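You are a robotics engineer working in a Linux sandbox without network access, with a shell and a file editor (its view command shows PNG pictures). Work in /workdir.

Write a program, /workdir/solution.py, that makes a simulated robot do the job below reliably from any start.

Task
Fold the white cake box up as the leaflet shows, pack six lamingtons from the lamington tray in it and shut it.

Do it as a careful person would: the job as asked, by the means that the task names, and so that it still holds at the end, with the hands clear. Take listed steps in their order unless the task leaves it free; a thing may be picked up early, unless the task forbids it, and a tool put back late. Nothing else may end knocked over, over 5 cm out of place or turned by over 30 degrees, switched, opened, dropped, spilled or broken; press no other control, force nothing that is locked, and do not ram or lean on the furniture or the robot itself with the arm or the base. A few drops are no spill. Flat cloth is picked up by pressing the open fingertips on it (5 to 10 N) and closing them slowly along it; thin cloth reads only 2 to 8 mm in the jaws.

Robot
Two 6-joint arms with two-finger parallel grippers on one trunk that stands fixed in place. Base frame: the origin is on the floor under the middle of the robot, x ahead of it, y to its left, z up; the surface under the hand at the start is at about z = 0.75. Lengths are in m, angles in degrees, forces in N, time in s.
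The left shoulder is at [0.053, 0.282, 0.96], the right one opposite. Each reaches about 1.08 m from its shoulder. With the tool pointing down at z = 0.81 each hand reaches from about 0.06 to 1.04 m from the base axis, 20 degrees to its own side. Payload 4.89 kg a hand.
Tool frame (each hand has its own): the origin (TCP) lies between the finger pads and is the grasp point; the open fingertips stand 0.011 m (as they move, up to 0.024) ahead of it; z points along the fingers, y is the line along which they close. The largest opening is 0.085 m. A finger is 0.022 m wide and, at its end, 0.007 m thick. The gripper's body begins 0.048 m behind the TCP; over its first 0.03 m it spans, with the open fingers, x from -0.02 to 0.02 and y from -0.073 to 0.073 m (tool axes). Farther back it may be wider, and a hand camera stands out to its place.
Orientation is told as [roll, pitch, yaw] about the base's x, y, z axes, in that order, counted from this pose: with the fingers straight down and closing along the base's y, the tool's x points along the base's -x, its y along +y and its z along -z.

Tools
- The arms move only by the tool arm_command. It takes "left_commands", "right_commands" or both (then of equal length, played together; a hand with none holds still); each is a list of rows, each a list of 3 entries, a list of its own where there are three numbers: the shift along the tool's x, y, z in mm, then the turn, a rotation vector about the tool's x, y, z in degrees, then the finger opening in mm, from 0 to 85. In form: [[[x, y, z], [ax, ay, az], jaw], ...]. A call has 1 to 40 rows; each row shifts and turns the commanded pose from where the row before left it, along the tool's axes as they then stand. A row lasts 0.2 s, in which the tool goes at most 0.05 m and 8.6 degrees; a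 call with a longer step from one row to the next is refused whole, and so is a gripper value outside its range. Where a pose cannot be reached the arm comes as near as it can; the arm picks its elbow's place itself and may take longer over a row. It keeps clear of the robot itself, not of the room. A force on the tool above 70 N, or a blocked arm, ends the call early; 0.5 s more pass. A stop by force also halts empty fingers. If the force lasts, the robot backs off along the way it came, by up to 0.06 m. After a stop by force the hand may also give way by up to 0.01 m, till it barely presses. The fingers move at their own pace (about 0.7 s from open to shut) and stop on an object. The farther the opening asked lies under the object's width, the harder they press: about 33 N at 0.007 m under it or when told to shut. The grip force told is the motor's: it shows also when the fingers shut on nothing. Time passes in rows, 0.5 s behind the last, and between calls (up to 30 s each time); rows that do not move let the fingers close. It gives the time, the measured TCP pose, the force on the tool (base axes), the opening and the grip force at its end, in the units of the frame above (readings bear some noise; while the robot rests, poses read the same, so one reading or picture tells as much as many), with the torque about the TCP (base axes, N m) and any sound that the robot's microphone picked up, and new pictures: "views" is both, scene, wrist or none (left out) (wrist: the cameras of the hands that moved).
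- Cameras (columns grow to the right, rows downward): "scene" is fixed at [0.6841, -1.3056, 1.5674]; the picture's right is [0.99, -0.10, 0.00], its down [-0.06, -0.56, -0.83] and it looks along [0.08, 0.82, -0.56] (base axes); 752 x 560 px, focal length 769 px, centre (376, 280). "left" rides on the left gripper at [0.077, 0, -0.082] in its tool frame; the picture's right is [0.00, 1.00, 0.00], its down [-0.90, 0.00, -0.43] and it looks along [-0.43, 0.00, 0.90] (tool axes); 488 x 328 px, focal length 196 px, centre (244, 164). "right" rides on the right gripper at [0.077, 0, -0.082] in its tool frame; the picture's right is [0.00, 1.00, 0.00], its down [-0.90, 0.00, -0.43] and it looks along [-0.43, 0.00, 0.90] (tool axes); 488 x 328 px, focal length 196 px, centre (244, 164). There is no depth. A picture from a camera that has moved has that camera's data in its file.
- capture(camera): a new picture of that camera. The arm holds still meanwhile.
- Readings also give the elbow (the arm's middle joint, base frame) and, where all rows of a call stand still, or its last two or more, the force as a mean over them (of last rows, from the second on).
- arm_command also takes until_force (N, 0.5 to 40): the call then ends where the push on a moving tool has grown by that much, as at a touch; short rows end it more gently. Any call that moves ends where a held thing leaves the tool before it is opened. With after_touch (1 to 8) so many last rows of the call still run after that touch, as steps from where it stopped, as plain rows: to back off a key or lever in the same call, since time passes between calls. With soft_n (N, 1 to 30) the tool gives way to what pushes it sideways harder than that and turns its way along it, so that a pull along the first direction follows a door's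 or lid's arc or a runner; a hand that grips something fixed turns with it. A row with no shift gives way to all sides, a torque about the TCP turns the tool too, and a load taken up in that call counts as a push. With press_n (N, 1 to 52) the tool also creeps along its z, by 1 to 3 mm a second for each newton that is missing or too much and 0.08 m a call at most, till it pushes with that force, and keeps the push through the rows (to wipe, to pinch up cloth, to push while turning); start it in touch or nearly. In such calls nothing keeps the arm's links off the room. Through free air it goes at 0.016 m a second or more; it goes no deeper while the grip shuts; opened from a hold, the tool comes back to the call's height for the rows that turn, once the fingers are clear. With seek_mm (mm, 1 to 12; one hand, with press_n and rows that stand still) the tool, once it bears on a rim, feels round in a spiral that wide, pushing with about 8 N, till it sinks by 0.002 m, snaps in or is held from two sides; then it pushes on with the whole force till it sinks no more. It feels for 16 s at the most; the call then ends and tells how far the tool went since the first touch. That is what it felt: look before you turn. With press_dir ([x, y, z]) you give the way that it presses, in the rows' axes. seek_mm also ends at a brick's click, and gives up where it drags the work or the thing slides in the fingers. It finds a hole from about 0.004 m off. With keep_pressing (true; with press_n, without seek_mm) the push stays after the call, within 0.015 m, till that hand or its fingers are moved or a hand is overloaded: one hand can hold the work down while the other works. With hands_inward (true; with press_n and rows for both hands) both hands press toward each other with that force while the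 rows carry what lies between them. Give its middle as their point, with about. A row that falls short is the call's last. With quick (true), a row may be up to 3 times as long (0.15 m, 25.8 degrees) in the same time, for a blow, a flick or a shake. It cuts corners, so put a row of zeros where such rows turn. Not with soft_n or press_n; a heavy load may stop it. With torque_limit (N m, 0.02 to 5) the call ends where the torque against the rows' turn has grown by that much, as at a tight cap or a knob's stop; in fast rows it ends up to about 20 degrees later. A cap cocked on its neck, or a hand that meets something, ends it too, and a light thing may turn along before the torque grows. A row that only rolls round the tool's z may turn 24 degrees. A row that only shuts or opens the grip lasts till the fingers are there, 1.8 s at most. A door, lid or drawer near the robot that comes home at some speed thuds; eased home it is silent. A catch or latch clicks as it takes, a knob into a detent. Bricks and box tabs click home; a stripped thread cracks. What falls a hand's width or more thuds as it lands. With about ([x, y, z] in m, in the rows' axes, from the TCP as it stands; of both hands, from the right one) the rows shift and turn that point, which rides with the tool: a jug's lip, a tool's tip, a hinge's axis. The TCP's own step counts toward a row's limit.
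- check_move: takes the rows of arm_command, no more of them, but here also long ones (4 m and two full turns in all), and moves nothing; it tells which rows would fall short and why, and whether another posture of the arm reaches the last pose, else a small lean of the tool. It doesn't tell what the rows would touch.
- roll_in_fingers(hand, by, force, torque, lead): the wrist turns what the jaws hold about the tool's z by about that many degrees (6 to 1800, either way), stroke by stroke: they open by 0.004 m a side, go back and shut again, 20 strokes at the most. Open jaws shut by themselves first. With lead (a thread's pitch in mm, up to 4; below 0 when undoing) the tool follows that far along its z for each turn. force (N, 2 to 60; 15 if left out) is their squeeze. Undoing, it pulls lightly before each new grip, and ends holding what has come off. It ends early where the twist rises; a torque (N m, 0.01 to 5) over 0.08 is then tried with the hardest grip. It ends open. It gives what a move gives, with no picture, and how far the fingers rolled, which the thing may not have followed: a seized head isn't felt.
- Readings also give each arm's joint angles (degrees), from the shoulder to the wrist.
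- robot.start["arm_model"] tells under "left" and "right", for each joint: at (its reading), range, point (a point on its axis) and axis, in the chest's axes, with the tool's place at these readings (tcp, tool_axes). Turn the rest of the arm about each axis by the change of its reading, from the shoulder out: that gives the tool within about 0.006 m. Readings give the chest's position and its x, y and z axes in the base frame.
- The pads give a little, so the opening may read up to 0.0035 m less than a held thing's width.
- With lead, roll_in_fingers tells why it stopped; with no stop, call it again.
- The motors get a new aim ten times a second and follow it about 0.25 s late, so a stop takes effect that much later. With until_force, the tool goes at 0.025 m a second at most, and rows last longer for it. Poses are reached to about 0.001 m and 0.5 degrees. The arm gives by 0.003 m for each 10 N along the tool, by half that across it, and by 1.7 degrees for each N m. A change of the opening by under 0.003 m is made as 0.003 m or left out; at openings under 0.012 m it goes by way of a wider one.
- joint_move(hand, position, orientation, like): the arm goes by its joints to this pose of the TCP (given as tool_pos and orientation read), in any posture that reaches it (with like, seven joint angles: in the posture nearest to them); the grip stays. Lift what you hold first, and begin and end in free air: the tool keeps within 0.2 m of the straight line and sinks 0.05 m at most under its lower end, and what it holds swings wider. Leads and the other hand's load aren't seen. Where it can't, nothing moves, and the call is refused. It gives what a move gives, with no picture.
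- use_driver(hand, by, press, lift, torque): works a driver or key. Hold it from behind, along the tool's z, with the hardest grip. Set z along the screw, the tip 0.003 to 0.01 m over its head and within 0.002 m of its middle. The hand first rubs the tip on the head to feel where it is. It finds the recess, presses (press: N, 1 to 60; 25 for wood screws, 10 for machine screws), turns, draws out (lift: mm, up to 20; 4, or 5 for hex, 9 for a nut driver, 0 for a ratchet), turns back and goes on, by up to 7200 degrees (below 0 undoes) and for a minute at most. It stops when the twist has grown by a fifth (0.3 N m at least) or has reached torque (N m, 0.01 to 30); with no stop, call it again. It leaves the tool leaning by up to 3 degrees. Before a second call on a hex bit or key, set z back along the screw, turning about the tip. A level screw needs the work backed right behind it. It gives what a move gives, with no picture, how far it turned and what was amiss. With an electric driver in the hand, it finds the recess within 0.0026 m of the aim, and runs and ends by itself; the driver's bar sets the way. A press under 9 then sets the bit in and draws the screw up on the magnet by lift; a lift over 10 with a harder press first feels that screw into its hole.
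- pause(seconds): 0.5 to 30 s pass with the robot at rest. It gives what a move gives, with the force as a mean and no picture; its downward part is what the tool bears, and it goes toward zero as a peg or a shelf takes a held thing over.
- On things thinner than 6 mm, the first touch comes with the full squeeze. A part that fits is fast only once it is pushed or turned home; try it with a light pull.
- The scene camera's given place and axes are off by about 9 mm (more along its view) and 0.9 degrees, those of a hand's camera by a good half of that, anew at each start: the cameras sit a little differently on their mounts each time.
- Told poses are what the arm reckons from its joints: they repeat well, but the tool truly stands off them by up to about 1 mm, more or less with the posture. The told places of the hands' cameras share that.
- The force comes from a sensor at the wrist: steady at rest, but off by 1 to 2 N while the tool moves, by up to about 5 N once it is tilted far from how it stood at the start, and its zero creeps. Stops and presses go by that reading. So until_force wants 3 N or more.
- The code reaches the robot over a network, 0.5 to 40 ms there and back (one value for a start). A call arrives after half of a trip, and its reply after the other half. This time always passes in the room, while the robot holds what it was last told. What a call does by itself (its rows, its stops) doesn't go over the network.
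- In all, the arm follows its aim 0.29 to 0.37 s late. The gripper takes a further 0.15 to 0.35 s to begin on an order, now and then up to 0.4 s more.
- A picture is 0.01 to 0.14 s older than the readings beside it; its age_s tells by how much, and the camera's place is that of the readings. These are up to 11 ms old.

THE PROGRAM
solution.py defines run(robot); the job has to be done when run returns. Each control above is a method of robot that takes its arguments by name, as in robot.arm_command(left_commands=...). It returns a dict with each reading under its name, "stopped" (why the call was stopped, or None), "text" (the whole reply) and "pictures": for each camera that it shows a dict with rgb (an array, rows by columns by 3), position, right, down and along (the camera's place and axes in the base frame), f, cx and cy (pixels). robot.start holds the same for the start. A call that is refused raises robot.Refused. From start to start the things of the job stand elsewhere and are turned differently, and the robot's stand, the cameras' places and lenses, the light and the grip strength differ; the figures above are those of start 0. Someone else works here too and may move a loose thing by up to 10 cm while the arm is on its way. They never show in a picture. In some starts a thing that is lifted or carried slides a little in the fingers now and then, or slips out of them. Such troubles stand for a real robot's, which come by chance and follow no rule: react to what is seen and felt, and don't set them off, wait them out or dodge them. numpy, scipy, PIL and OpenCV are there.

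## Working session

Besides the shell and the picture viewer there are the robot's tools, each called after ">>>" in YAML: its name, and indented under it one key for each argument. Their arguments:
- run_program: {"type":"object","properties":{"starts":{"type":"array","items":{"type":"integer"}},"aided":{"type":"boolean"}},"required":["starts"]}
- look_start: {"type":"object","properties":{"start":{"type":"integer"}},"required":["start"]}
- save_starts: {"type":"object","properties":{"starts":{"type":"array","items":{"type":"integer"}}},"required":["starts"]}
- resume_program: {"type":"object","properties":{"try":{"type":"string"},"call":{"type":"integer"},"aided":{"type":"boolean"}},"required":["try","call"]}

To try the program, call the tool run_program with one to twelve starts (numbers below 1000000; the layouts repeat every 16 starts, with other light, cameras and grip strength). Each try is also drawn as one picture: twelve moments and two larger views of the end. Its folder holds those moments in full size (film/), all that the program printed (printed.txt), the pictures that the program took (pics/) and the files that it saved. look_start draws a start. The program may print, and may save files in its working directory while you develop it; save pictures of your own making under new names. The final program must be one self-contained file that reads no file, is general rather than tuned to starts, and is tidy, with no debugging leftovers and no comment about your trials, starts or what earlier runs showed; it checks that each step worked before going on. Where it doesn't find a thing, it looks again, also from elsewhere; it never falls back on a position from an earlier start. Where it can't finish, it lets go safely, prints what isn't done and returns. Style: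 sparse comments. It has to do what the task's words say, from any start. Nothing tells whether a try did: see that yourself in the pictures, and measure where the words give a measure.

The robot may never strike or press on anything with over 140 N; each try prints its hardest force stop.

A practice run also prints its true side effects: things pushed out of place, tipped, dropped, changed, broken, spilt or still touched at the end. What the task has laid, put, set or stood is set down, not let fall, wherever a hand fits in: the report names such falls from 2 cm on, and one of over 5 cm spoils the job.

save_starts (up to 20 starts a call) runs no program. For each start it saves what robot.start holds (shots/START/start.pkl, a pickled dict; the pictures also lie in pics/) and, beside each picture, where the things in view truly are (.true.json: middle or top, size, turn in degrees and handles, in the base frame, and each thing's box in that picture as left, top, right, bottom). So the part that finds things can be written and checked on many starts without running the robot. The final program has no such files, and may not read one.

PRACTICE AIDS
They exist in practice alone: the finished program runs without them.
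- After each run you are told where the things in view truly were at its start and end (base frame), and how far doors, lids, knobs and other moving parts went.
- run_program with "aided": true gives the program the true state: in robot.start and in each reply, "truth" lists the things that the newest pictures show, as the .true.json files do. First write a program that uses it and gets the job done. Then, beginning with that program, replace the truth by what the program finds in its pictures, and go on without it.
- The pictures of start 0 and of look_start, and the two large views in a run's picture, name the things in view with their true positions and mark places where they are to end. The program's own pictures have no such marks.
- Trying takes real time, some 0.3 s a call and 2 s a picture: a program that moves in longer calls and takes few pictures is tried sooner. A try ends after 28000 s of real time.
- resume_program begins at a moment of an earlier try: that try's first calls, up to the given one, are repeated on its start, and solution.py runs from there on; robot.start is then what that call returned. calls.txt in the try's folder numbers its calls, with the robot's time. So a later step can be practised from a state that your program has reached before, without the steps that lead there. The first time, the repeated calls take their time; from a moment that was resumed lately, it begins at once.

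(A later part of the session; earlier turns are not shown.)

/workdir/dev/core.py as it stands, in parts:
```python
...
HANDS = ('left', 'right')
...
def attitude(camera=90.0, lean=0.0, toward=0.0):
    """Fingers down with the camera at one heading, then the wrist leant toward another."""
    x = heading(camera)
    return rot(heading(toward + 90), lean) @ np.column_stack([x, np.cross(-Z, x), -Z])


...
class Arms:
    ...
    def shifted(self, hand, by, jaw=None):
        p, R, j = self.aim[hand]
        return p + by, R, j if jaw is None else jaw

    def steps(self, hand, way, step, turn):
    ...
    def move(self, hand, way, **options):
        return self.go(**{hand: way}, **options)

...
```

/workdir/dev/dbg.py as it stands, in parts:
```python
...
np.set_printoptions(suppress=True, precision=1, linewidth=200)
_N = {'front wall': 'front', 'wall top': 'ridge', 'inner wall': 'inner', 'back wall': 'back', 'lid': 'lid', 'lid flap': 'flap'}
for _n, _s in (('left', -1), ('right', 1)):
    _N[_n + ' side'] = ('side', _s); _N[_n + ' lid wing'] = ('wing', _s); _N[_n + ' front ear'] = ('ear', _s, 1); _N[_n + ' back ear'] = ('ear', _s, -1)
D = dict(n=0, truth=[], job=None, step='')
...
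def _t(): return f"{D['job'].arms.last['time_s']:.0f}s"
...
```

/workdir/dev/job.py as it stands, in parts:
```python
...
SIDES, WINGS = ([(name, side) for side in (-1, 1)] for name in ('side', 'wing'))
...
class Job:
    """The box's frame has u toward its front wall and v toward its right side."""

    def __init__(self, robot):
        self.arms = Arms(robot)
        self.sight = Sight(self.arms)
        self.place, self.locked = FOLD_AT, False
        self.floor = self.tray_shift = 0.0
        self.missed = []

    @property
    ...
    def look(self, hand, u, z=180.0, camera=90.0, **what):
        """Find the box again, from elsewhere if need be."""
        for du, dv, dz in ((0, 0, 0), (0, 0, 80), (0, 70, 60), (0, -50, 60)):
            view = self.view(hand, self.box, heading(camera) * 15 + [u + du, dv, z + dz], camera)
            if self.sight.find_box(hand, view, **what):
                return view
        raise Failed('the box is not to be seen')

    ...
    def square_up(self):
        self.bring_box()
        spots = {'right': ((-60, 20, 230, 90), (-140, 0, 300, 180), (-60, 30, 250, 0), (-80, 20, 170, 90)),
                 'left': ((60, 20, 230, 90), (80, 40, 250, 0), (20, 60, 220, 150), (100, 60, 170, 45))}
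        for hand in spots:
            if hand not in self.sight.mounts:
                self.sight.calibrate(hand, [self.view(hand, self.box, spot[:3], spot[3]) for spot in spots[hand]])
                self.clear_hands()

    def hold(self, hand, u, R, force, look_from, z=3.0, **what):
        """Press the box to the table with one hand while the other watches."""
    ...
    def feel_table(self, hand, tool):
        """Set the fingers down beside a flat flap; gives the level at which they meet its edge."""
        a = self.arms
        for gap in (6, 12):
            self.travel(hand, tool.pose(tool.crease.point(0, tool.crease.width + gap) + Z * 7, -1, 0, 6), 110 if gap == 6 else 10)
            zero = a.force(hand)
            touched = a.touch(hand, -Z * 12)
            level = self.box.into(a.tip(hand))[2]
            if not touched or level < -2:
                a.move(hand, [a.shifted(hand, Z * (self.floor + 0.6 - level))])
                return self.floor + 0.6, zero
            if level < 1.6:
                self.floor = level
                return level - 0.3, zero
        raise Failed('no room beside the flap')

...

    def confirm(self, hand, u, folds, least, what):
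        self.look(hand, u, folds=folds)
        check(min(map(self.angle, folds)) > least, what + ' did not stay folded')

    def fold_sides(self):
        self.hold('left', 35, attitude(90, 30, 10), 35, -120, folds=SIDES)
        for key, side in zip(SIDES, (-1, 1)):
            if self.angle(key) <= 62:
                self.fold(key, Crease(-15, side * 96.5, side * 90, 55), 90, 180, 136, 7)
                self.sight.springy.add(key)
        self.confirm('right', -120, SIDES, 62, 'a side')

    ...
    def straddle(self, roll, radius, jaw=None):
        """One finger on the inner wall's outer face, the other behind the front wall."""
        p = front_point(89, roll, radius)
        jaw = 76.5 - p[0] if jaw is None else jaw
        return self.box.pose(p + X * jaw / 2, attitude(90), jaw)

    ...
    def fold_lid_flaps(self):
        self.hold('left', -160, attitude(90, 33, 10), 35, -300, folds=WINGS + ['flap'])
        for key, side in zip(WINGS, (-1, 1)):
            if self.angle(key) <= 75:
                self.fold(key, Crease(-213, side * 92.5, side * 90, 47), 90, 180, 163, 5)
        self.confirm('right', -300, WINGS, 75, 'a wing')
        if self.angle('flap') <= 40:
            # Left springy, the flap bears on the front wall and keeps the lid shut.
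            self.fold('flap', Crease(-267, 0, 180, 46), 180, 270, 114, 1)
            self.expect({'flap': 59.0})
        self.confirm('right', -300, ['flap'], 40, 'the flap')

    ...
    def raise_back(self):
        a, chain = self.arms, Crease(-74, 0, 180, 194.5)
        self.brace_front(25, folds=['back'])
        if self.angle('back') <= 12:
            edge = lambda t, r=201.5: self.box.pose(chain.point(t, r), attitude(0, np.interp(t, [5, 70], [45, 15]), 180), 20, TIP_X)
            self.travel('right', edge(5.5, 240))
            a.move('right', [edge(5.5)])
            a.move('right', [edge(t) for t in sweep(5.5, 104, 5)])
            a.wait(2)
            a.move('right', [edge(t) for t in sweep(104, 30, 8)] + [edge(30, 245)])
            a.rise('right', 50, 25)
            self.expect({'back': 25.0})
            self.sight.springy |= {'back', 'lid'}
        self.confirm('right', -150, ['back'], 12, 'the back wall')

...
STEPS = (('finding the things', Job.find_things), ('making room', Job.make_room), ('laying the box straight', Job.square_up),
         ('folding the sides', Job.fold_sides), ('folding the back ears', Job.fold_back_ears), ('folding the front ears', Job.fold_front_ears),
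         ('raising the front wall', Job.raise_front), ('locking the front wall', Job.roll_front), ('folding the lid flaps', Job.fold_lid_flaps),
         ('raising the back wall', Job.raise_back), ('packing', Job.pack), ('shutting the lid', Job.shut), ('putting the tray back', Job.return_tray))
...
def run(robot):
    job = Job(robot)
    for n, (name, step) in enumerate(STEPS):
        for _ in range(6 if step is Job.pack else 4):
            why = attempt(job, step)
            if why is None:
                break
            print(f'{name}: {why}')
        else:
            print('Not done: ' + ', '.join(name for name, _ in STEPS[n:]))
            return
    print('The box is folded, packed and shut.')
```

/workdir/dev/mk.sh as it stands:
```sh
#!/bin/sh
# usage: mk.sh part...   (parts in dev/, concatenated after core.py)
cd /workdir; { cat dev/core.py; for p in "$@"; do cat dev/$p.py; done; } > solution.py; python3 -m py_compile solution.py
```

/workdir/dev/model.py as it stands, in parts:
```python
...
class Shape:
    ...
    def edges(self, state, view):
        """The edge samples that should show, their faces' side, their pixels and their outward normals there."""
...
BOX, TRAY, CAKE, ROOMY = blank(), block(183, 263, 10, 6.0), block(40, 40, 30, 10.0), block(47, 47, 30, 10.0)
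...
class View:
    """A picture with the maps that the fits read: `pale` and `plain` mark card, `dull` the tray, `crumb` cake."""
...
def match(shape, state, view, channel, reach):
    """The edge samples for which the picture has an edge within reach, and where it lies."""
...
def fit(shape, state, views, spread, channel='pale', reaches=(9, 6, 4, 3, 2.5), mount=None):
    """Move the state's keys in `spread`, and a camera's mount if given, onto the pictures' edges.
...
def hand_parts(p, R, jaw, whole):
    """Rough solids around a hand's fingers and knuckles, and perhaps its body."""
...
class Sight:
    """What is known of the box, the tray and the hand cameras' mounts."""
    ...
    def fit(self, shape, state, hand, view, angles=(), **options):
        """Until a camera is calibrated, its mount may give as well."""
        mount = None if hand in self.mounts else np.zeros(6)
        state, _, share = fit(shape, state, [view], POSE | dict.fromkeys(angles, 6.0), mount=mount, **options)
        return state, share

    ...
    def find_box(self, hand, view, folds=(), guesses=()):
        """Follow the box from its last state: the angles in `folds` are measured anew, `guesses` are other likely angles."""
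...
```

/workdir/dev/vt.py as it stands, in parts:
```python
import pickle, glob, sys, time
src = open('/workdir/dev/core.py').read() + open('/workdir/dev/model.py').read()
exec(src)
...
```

```bash
cd /workdir; cat > dev/vh.py <<'EOF'
"""offline harness for look pkls of run 043 on"""
import pickle, sys, numpy as np, cv2
src = open('/workdir/dev/core.py').read() + open('/workdir/dev/model.py').read() + open('/workdir/dev/job.py').read()
exec(src)
np.set_printoptions(suppress=True, precision=1, linewidth=200)
_N = {'front wall': 'front', 'wall top': 'ridge', 'inner wall': 'inner', 'back wall': 'back', 'lid': 'lid', 'lid flap': 'flap'}
for _n, _s in (('left', -1), ('right', 1)):
    _N[_n + ' side'] = ('side', _s); _N[_n + ' lid wing'] = ('wing', _s); _N[_n + ' front ear'] = ('ear', _s, 1); _N[_n + ' back ear'] = ('ear', _s, -1)
def load(run, n):
    d = pickle.load(open(f'/workdir/runs/{run}/look_{n:03d}.pkl', 'rb'))
    hands = [part for h in HANDS for part in hand_parts(*d['tools'][h], h != d['hand'])]
    d['view'] = View(d['pic'], d['mounts'].get(d['hand'], np.zeros(6)), hands)
    d['T'] = {_N.get(t['name'][15:]): t['now'] for t in d['truth'] if 'now' in t}
    return d
def sight(d):
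    s = Sight(None); s.box, s.tray, s.mounts, s.springy = d['box'], d['tray'], d['mounts'], d['springy']; return s
def draw(d, state=None, shape=None, k=2, chan=None):
    v = d['view']; im = d['pic']['rgb'].copy()
    if chan: im = cv2.cvtColor(np.uint8(np.clip(getattr(v, chan) * (60 if chan == 'pale' else 127) + 128, 0, 255)), cv2.COLOR_GRAY2RGB)
    im = cv2.resize(im, None, fx=k, fy=k, interpolation=cv2.INTER_CUBIC)
    if state:
        found, keep, lift, target, normal, _ = match(shape or BOX, state, v, 'pale', 2.5)
        _, _, pixel, _ = (shape or BOX).edges(state, v)
        for p, f in zip(pixel[keep], found[keep]): cv2.circle(im, tuple(np.int32((p + .5) * k)), 2, (0, 200, 0) if f else (255, 0, 0), -1)
    return im
def save(name, ims, cols=2):
    while len(ims) % cols: ims.append(ims[0] * 0)
    cv2.imwrite('/workdir/dev/' + name, np.vstack([np.hstack(ims[i:i + cols]) for i in range(0, len(ims), cols)])[..., ::-1])
EOF
cat > /tmp/a.py <<'EOF'
exec(open('/workdir/dev/vh.py').read())
d=load('049_start1',20); v=d['view']; key=('side',-1)
st=d['box']
st,_=sight(d).fit(BOX,st,'right',v,d['springy'])
print(st)
def score(angle):
    keep, _, pixel, normal = BOX.edges({**st, key: angle}, v)
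    fall = v.steps(v.pale, pixel, normal, np.array([-1.0, 0.0, 1.0])).max(axis=1)
    return round(float(np.sum(np.clip(fall[keep] / 0.8, 0, 1) - 0.3)),1), int(keep.sum())
print([(a,score(a)) for a in list(range(0,110,6))+[79]])
save('o.png',[draw(d,st|{key:79}),draw(d,st|{key:0}),draw(d,None,chan='pale'),draw(d)])
EOF
python3 /tmp/a.py
```

```text
{'x': np.float64(712.8328420581875), 'y': np.float64(-199.60196840695676), 'z': np.float64(750.0), 'yaw': np.float64(87.95015303388247), ('side', -1): np.float64(79.5353443772553), ('side', 1): np.float64(78.40941841120217)}
[(0, (132.2, 226)), (6, (131.8, 225)), (12, (121.2, 225)), (18, (113.5, 224)), (24, (111.1, 224)), (30, (110.5, 222)), (36, (110.1, 222)), (42, (110.3, 221)), (48, (110.2, 221)), (54, (110.5, 221)), (60, (111.6, 220)), (66, (115.6, 220)), (72, (124.9, 220)), (78, (127.9, 219)), (84, (126.5, 220)), (90, (110.4, 220)), (96, (109.7, 211)), (102, (109.0, 188)), (108, (106.6, 197)), (79, (127.4, 220))]
```

View /workdir/dev/o.png

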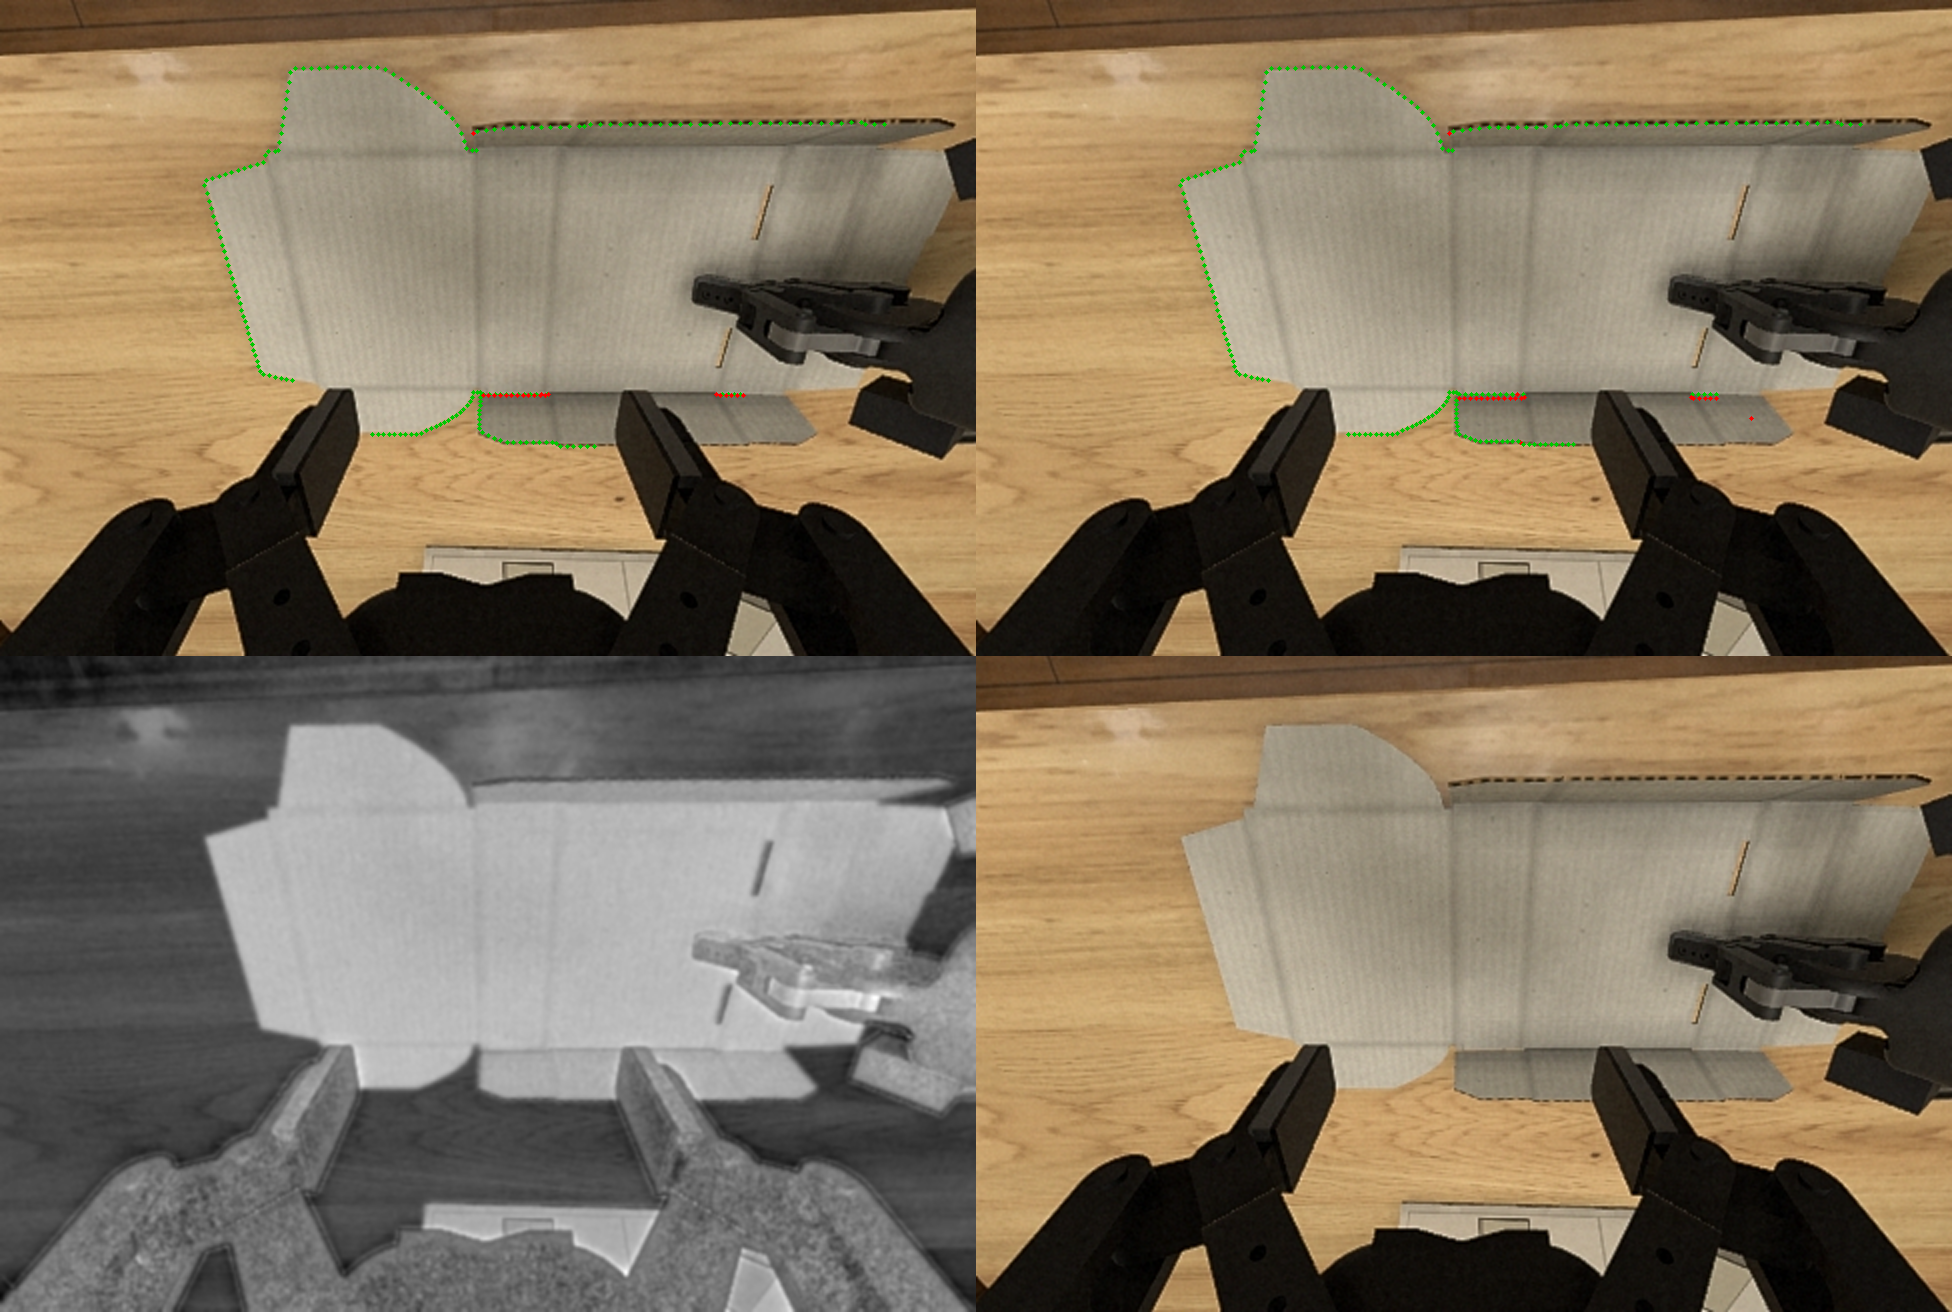

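```bash
cd /workdir; python3 - <<'EOF'
p='dev/job.py'; s=open(p).read()
s=s.replace('''    def confirm(self, hand, u, folds, least, what):
        self.look(hand, u, folds=folds)
''','''    def confirm(self, hand, u, folds, least, what, camera=90.0):
        self.look(hand, u, camera=camera, folds=folds)
''')
s=s.replace('''        self.hold('left', 35, attitude(90, 30, 10), 35, -120, folds=SIDES)
''','''        # Seen from one side, the far flap has the same outline flat as folded; hence the view along the middle.
        self.hold('left', 35, attitude(90, 30, 10), 35, -110, camera=180, folds=SIDES)
''')
s=s.replace("self.confirm('right', -120, SIDES, 62, 'a side')","self.confirm('right', -70, SIDES, 62, 'a side', 180)")
s=s.replace("35, -300, folds=WINGS + ['flap'])","35, -280, camera=180, folds=WINGS + ['flap'])")
s=s.replace("self.confirm('right', -300, WINGS, 75, 'a wing')","self.confirm('right', -250, WINGS, 75, 'a wing', 180)")
s=s.replace("(-140, 0, 300, 180)","(-140, 0, 270, 180)")
open(p,'w').write(s)
p='dev/dbg.py'; s=open(p).read()
s=s.replace("import pickle\n","import pickle, builtins\ndef print(*a):\n    with open('log.txt', 'a') as f: builtins.print(*a, file=f)\n    if len(a) == 1 and isinstance(a[0], str) and re.match(r'[A-Z]*[a-z ]+:|The box|STOP|CLOSE', a[0]): builtins.print(_t(), *a)\n")
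open(p,'w').write(s)
EOF
dev/mk.sh model job dbg; grep -hv "^==\|feel_table\|set_down" runs/049_start7/printed.txt | head -48 | cut -c1-150; for s in 2 4; do grep -h "TXT\|STOP\|CLOSE\|force\|LOST\|: \|squeeze\|mount" runs/049_start$s/printed.txt | cut -c1-150; done
```

```text
4s #4 tray 816 158 92.1 sh0.91 ([0.813, 0.156, 0.756], -88.0)
8s #5 r box 817 -174 83.8 sh0.92 err[ 7.8 -1.5 -0.2]
21s #6 r box 727 -191 90.6 sh0.94 err[ 7.6 -1.  -0.4]
31s #7 r box 713 -197 90.3 sh0.91 err[ 8.2 -1.6  0.3]
mount right [-0.8 -2.8 -3.1 -0.6 -0.1  0.5]
mount left [-0.7 -1.2  6.1 -0.2  0.   0.1]
68s #16 r box 706 -196 90.8 sh0.94 err[ 0.6 -0.9  0.8] s-=0 s+=0/0
74s #17 r box 706 -196 90.7 sh0.96 err[ 0.6 -1.5  0.7]
128s #18 r box 708 -197 91.4 sh0.88 err[ 0.5 -0.7  0.4] s-=80/79 s+=79/78
136s #19 r box 707 -196 91.7 sh0.85 err[ 0.5 -1.2  0.7] e--=0/-1 e+-=0/0 s-=80/79 s+=79/78
142s #20 r box 706 -196 91.7 sh0.87 err[ 0.3 -1.1  0.7] s-=80/79 s+=79/78
169s #21 r box 707 -197 91.7 sh0.85 err[ 0.4 -0.7  0.7] e--=87 e+-=87/87 s-=74/70 s+=71/70
177s #22 r box 708 -195 91.7 sh0.84 err[0.9 0.4 0.7] e-+=0/-1 e++=0/0 s-=74/70 s+=70/70
183s #23 r box 708 -195 91.8 sh0.85 err[ 0.9 -0.1  0.8] s-=73 s+=70/70
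205s #24 r box 708 -195 91.8 sh0.90 err[ 0.7 -0.1  0.8] e-+=82/80 e++=82/80 s-=72 s+=72/71
212s #25 l box 706 -193 91.1 sh0.74 err[-0.6  1.7  0.1] s-=71/70 s+=72/71 front=0/-1
218s #26 l box 707 -193 91.3 sh0.72 err[-0.3  2.3  0.3] s-=73/70 s+=72/71
242s #27 l box 708 -194 91.5 sh0.74 err[-0.7  1.7 -0.5] s-=72/70 s+=72/71 front=39/38
250s #28 l box 707 -194 91.4 sh0.79 err[-1.2  1.7 -0.6] s-=72/70 s+=72/71 front=38/38 inner=0/1 ridge=0/1
260s #29 l box 706 -194 91.1 sh0.78 err[-1.1  1.8 -0.9] s-=92/90 s+=72 front=37/37
  304s squeeze_front [70.4 -1.  12.8] F[-5.4  0.9  3.9] j9.6
  314s TXT heard: click, click
  314s force l [67.3 -0.1 57.4] F[-0.3  3.3 21.1] j0.0
328s #30 l box 707 -198 90.8 sh0.94 err[ 1.1  1.2 -0.2] s-=93/89 s+=90/90 front=89/90 inner=92/93 ridge=87/86
333s #31 r box 705 -200 92.0 sh0.74 err[-1.2 -1.4  1. ] w-=0/0 w+=0/0 flap=0/0
338s #32 r box 709 -200 91.1 sh0.73 err[ 2.9 -0.6  0.1]
353s #33 r box 711 -86 90.0 sh0.72 err[ 2.5 -0.8  0. ]
358s #34 r box 707 -87 90.9 sh0.78 err[-1.5 -1.6  0.9]
365s #35 r box 707 -87 90.8 sh0.99 err[-1.1 -1.6  0.8]
417s #36 r box 708 -87 90.7 sh0.90 err[-0.8 -0.8  0.7] w-=94/95 w+=0/1
folding the lid flaps: a wing did not stay folded
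425s #37 r box 707 -86 90.7 sh0.67 err[-1.9 -1.4  0.7] w-=94/95 w+=0/1 flap=0/0
432s #38 r box 708 -86 90.6 sh0.89 err[-1.2 -1.4  0.6]
459s #39 r box 709 -87 91.1 sh0.86 err[-0.1 -0.7  0.1] w-=94/95 w+=94/94
480s #40 r box 709 -85 91.3 sh0.82 err[-0.5  0.5  0.3] flap=59/60
488s #41 r box 709 -86 90.7 sh0.65 err[ 1.8  0.5 -0.3] back=0/-0
494s #42 r box 709 -86 90.7 sh0.66 err[ 1.7  0.5 -0.3]
516s #43 r box 710 -85 90.6 sh0.72 err[ 1.8  0.6 -0.4] back=20 lid=5
525s #44 l box 708 -87 90.5 sh0.65 err[-0.1 -1.2 -0.5] back=21 lid=2
  540s pick #46 [812.7 119.7 754. ] 100 j60 -> [1.5 0.  0. ] -6 grip 2.1 j37.2
543s #47 r box 710 -87 90.5 sh0.78 err[ 2.1 -0.7 -0.5] back=18/25 lid=9
551s #48 l box 708 -86 90.5 sh0.67 err[-0.2 -0.5 -0.5] back=21 lid=2
  564s pick #50 [740.1 114.7 754. ] 85 j60 -> [0.  1.5 0. ] 0 grip 1.9 j36.7
568s #51 r box 710 -85 90.6 sh0.78 err[ 1.7  1.  -0.4] back=18/25 lid=7
576s #52 l box 708 -87 90.5 sh0.66 err[ 0.3 -1.  -0.5] back=22 lid=2
  591s pick #54 [890.6 122.2 754. ] 90 j60 -> [0.  1.5 0. ] 0 grip 1.8 j37.2
595s #55 r box 709 -87 90.9 sh0.77 err[ 0.8 -1.  -0.1] back=17/25 lid=10
605s #56 l box 708 -87 90.4 sh0.67 err[-0.3 -0.8 -0.6] back=22 lid=2
  51s TXT right hand out of reach, approached as far as the arm can: row 12 (row 12: joint 6 at its end (1 is at the shoulder); short by 0.0
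mount right [-0.8 -1.3 -2.4 -0.1 -0.1 -0.7]
mount left [ 0.9 -1.5 -0.5  0.4  0.4  0.3]
  323s squeeze_front [69.6 -0.  13.7] F[-4.5 -0.2  2.3] j9.6
  332s TXT heard: click, click
  332s force l [67.3  0.6 57.9] F[ 1.6  6.6 21.5] j0.0
  439s force r [-327.1    1.4   -0.3] F[-16.2   1.5   0.9] j20.3
  693s force r [-4.3  1.1 73.6] F[-2.3 -2.8  4.7] j20.3
mount right [ 3.7  0.2  0.2 -0.1  0.1  0.6]
mount left [ 2.9 -4.2 -5.  -0.3 -0.2  0.3]
  301s squeeze_front [69.4  0.2 18.8] F[-5.2  0.5  2.4] j9.6
  310s TXT heard: click, click
  310s force l [67.  -0.5 57.7] F[-0.2  4.7 20.6] j0.0
  667s force r [-4.8 -2.  74.4] F[-4.  -1.3  6.9] j20.0
```

```bash
cd /workdir; grep -h "feel_table" runs/049_start[1247]/printed.txt | tr '\n' ';'; echo; awk '$2>364 && $2<446' runs/049_start7/calls.txt | tr '\n' ';'; cat > /tmp/a.py <<'EOF'
exec(open('/workdir/dev/vh.py').read())
ims=[]
for n in (32,36):
    d=load('049_start7',n); s=sight(d); s.find_box(d['hand'],d['view'],WINGS); ims.append(draw(d,s.box))
save('o.png',ims)
EOF
python3 /tmp/a.py
```

```text
  103s feel_table -0.2;  127s feel_table -0.5;  93s feel_table -0.6;  116s feel_table -0.6;  240s feel_table -0.4;  389s feel_table -0.8;  411s feel_table -0.7;  438s feel_table -0.7;  83s feel_table -0.2;  107s feel_table -0.4;  228s feel_table -0.9;  367s feel_table -0.3;  389s feel_table -0.1;  415s feel_table 0.0;  81s feel_table -0.5;  107s feel_table 0.4;  226s feel_table -0.8;  372s feel_table -0.3;  395s feel_table 0.6;  441s feel_table 0.6;  466s feel_table -0.2;
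197 364.8 s arm_command;198 364.9 s capture;199 366.2 s arm_command;200 369.4 s arm_command;201 370.8 s arm_command;202 372.5 s arm_command;203 373.8 s arm_command;204 374.6 s arm_command;205 381.6 s arm_command;206 387.1 s pause;207 389.1 s arm_command;208 391.5 s arm_command;209 392.7 s arm_command;210 394.5 s arm_command;211 395.3 s arm_command;212 397.4 s arm_command;213 398.4 s arm_command;214 399.4 s arm_command;215 406.4 s arm_command;216 411.9 s pause;217 414.8 s arm_command;218 417.4 s arm_command;219 417.4 s capture;220 419.4 s arm_command;221 423.8 s arm_command;222 425.2 s arm_command;223 425.2 s capture;224 429.1 s arm_command;225 430.3 s arm_command;226 432.2 s arm_command;227 432.2 s capture;228 433.6 s arm_command;229 436.0 s arm_command;230 438.0 s arm_command;231 439.8 s arm_command;232 440.6 s arm_command;233 441.9 s arm_command;234 442.6 s arm_command;
```

View /workdir/dev/o.png

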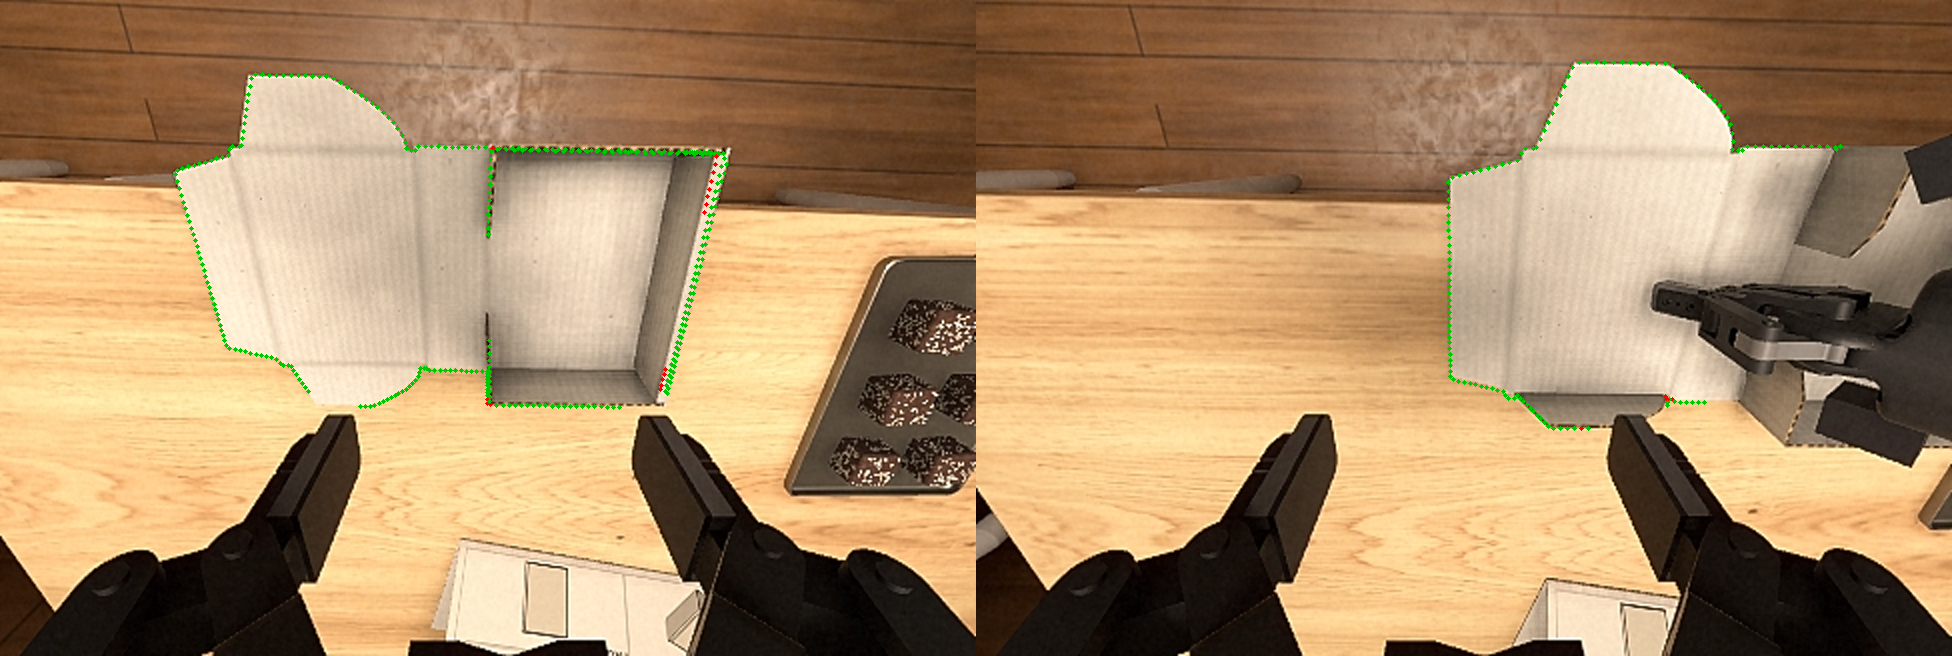

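```bash
cd /workdir; python3 - <<'EOF'
p='dev/job.py'; s=open(p).read()
s=s.replace('''            if not touched or level < -2:
                a.move(hand, [a.shifted(hand, Z * (self.floor + 0.6 - level))])
                return self.floor + 0.6, zero
''','''            if not touched or level < -2:
                # The flap overhangs the table; if taking it low down fails, the table's edge may be in the way.
                goal = self.floor + (0.6 if self.retries % 2 else -2.5)
                a.move(hand, [a.shifted(hand, Z * (goal - level))])
                return goal, zero
''')
s=s.replace("        self.missed = []\n","        self.missed, self.retries = [], 0\n")
s=s.replace("        for _ in range(6 if step is Job.pack else 4):\n","        for job.retries in range(6 if step is Job.pack else 4):\n")
open(p,'w').write(s)
EOF
dev/mk.sh model job dbg
```

```text
(no output)
```

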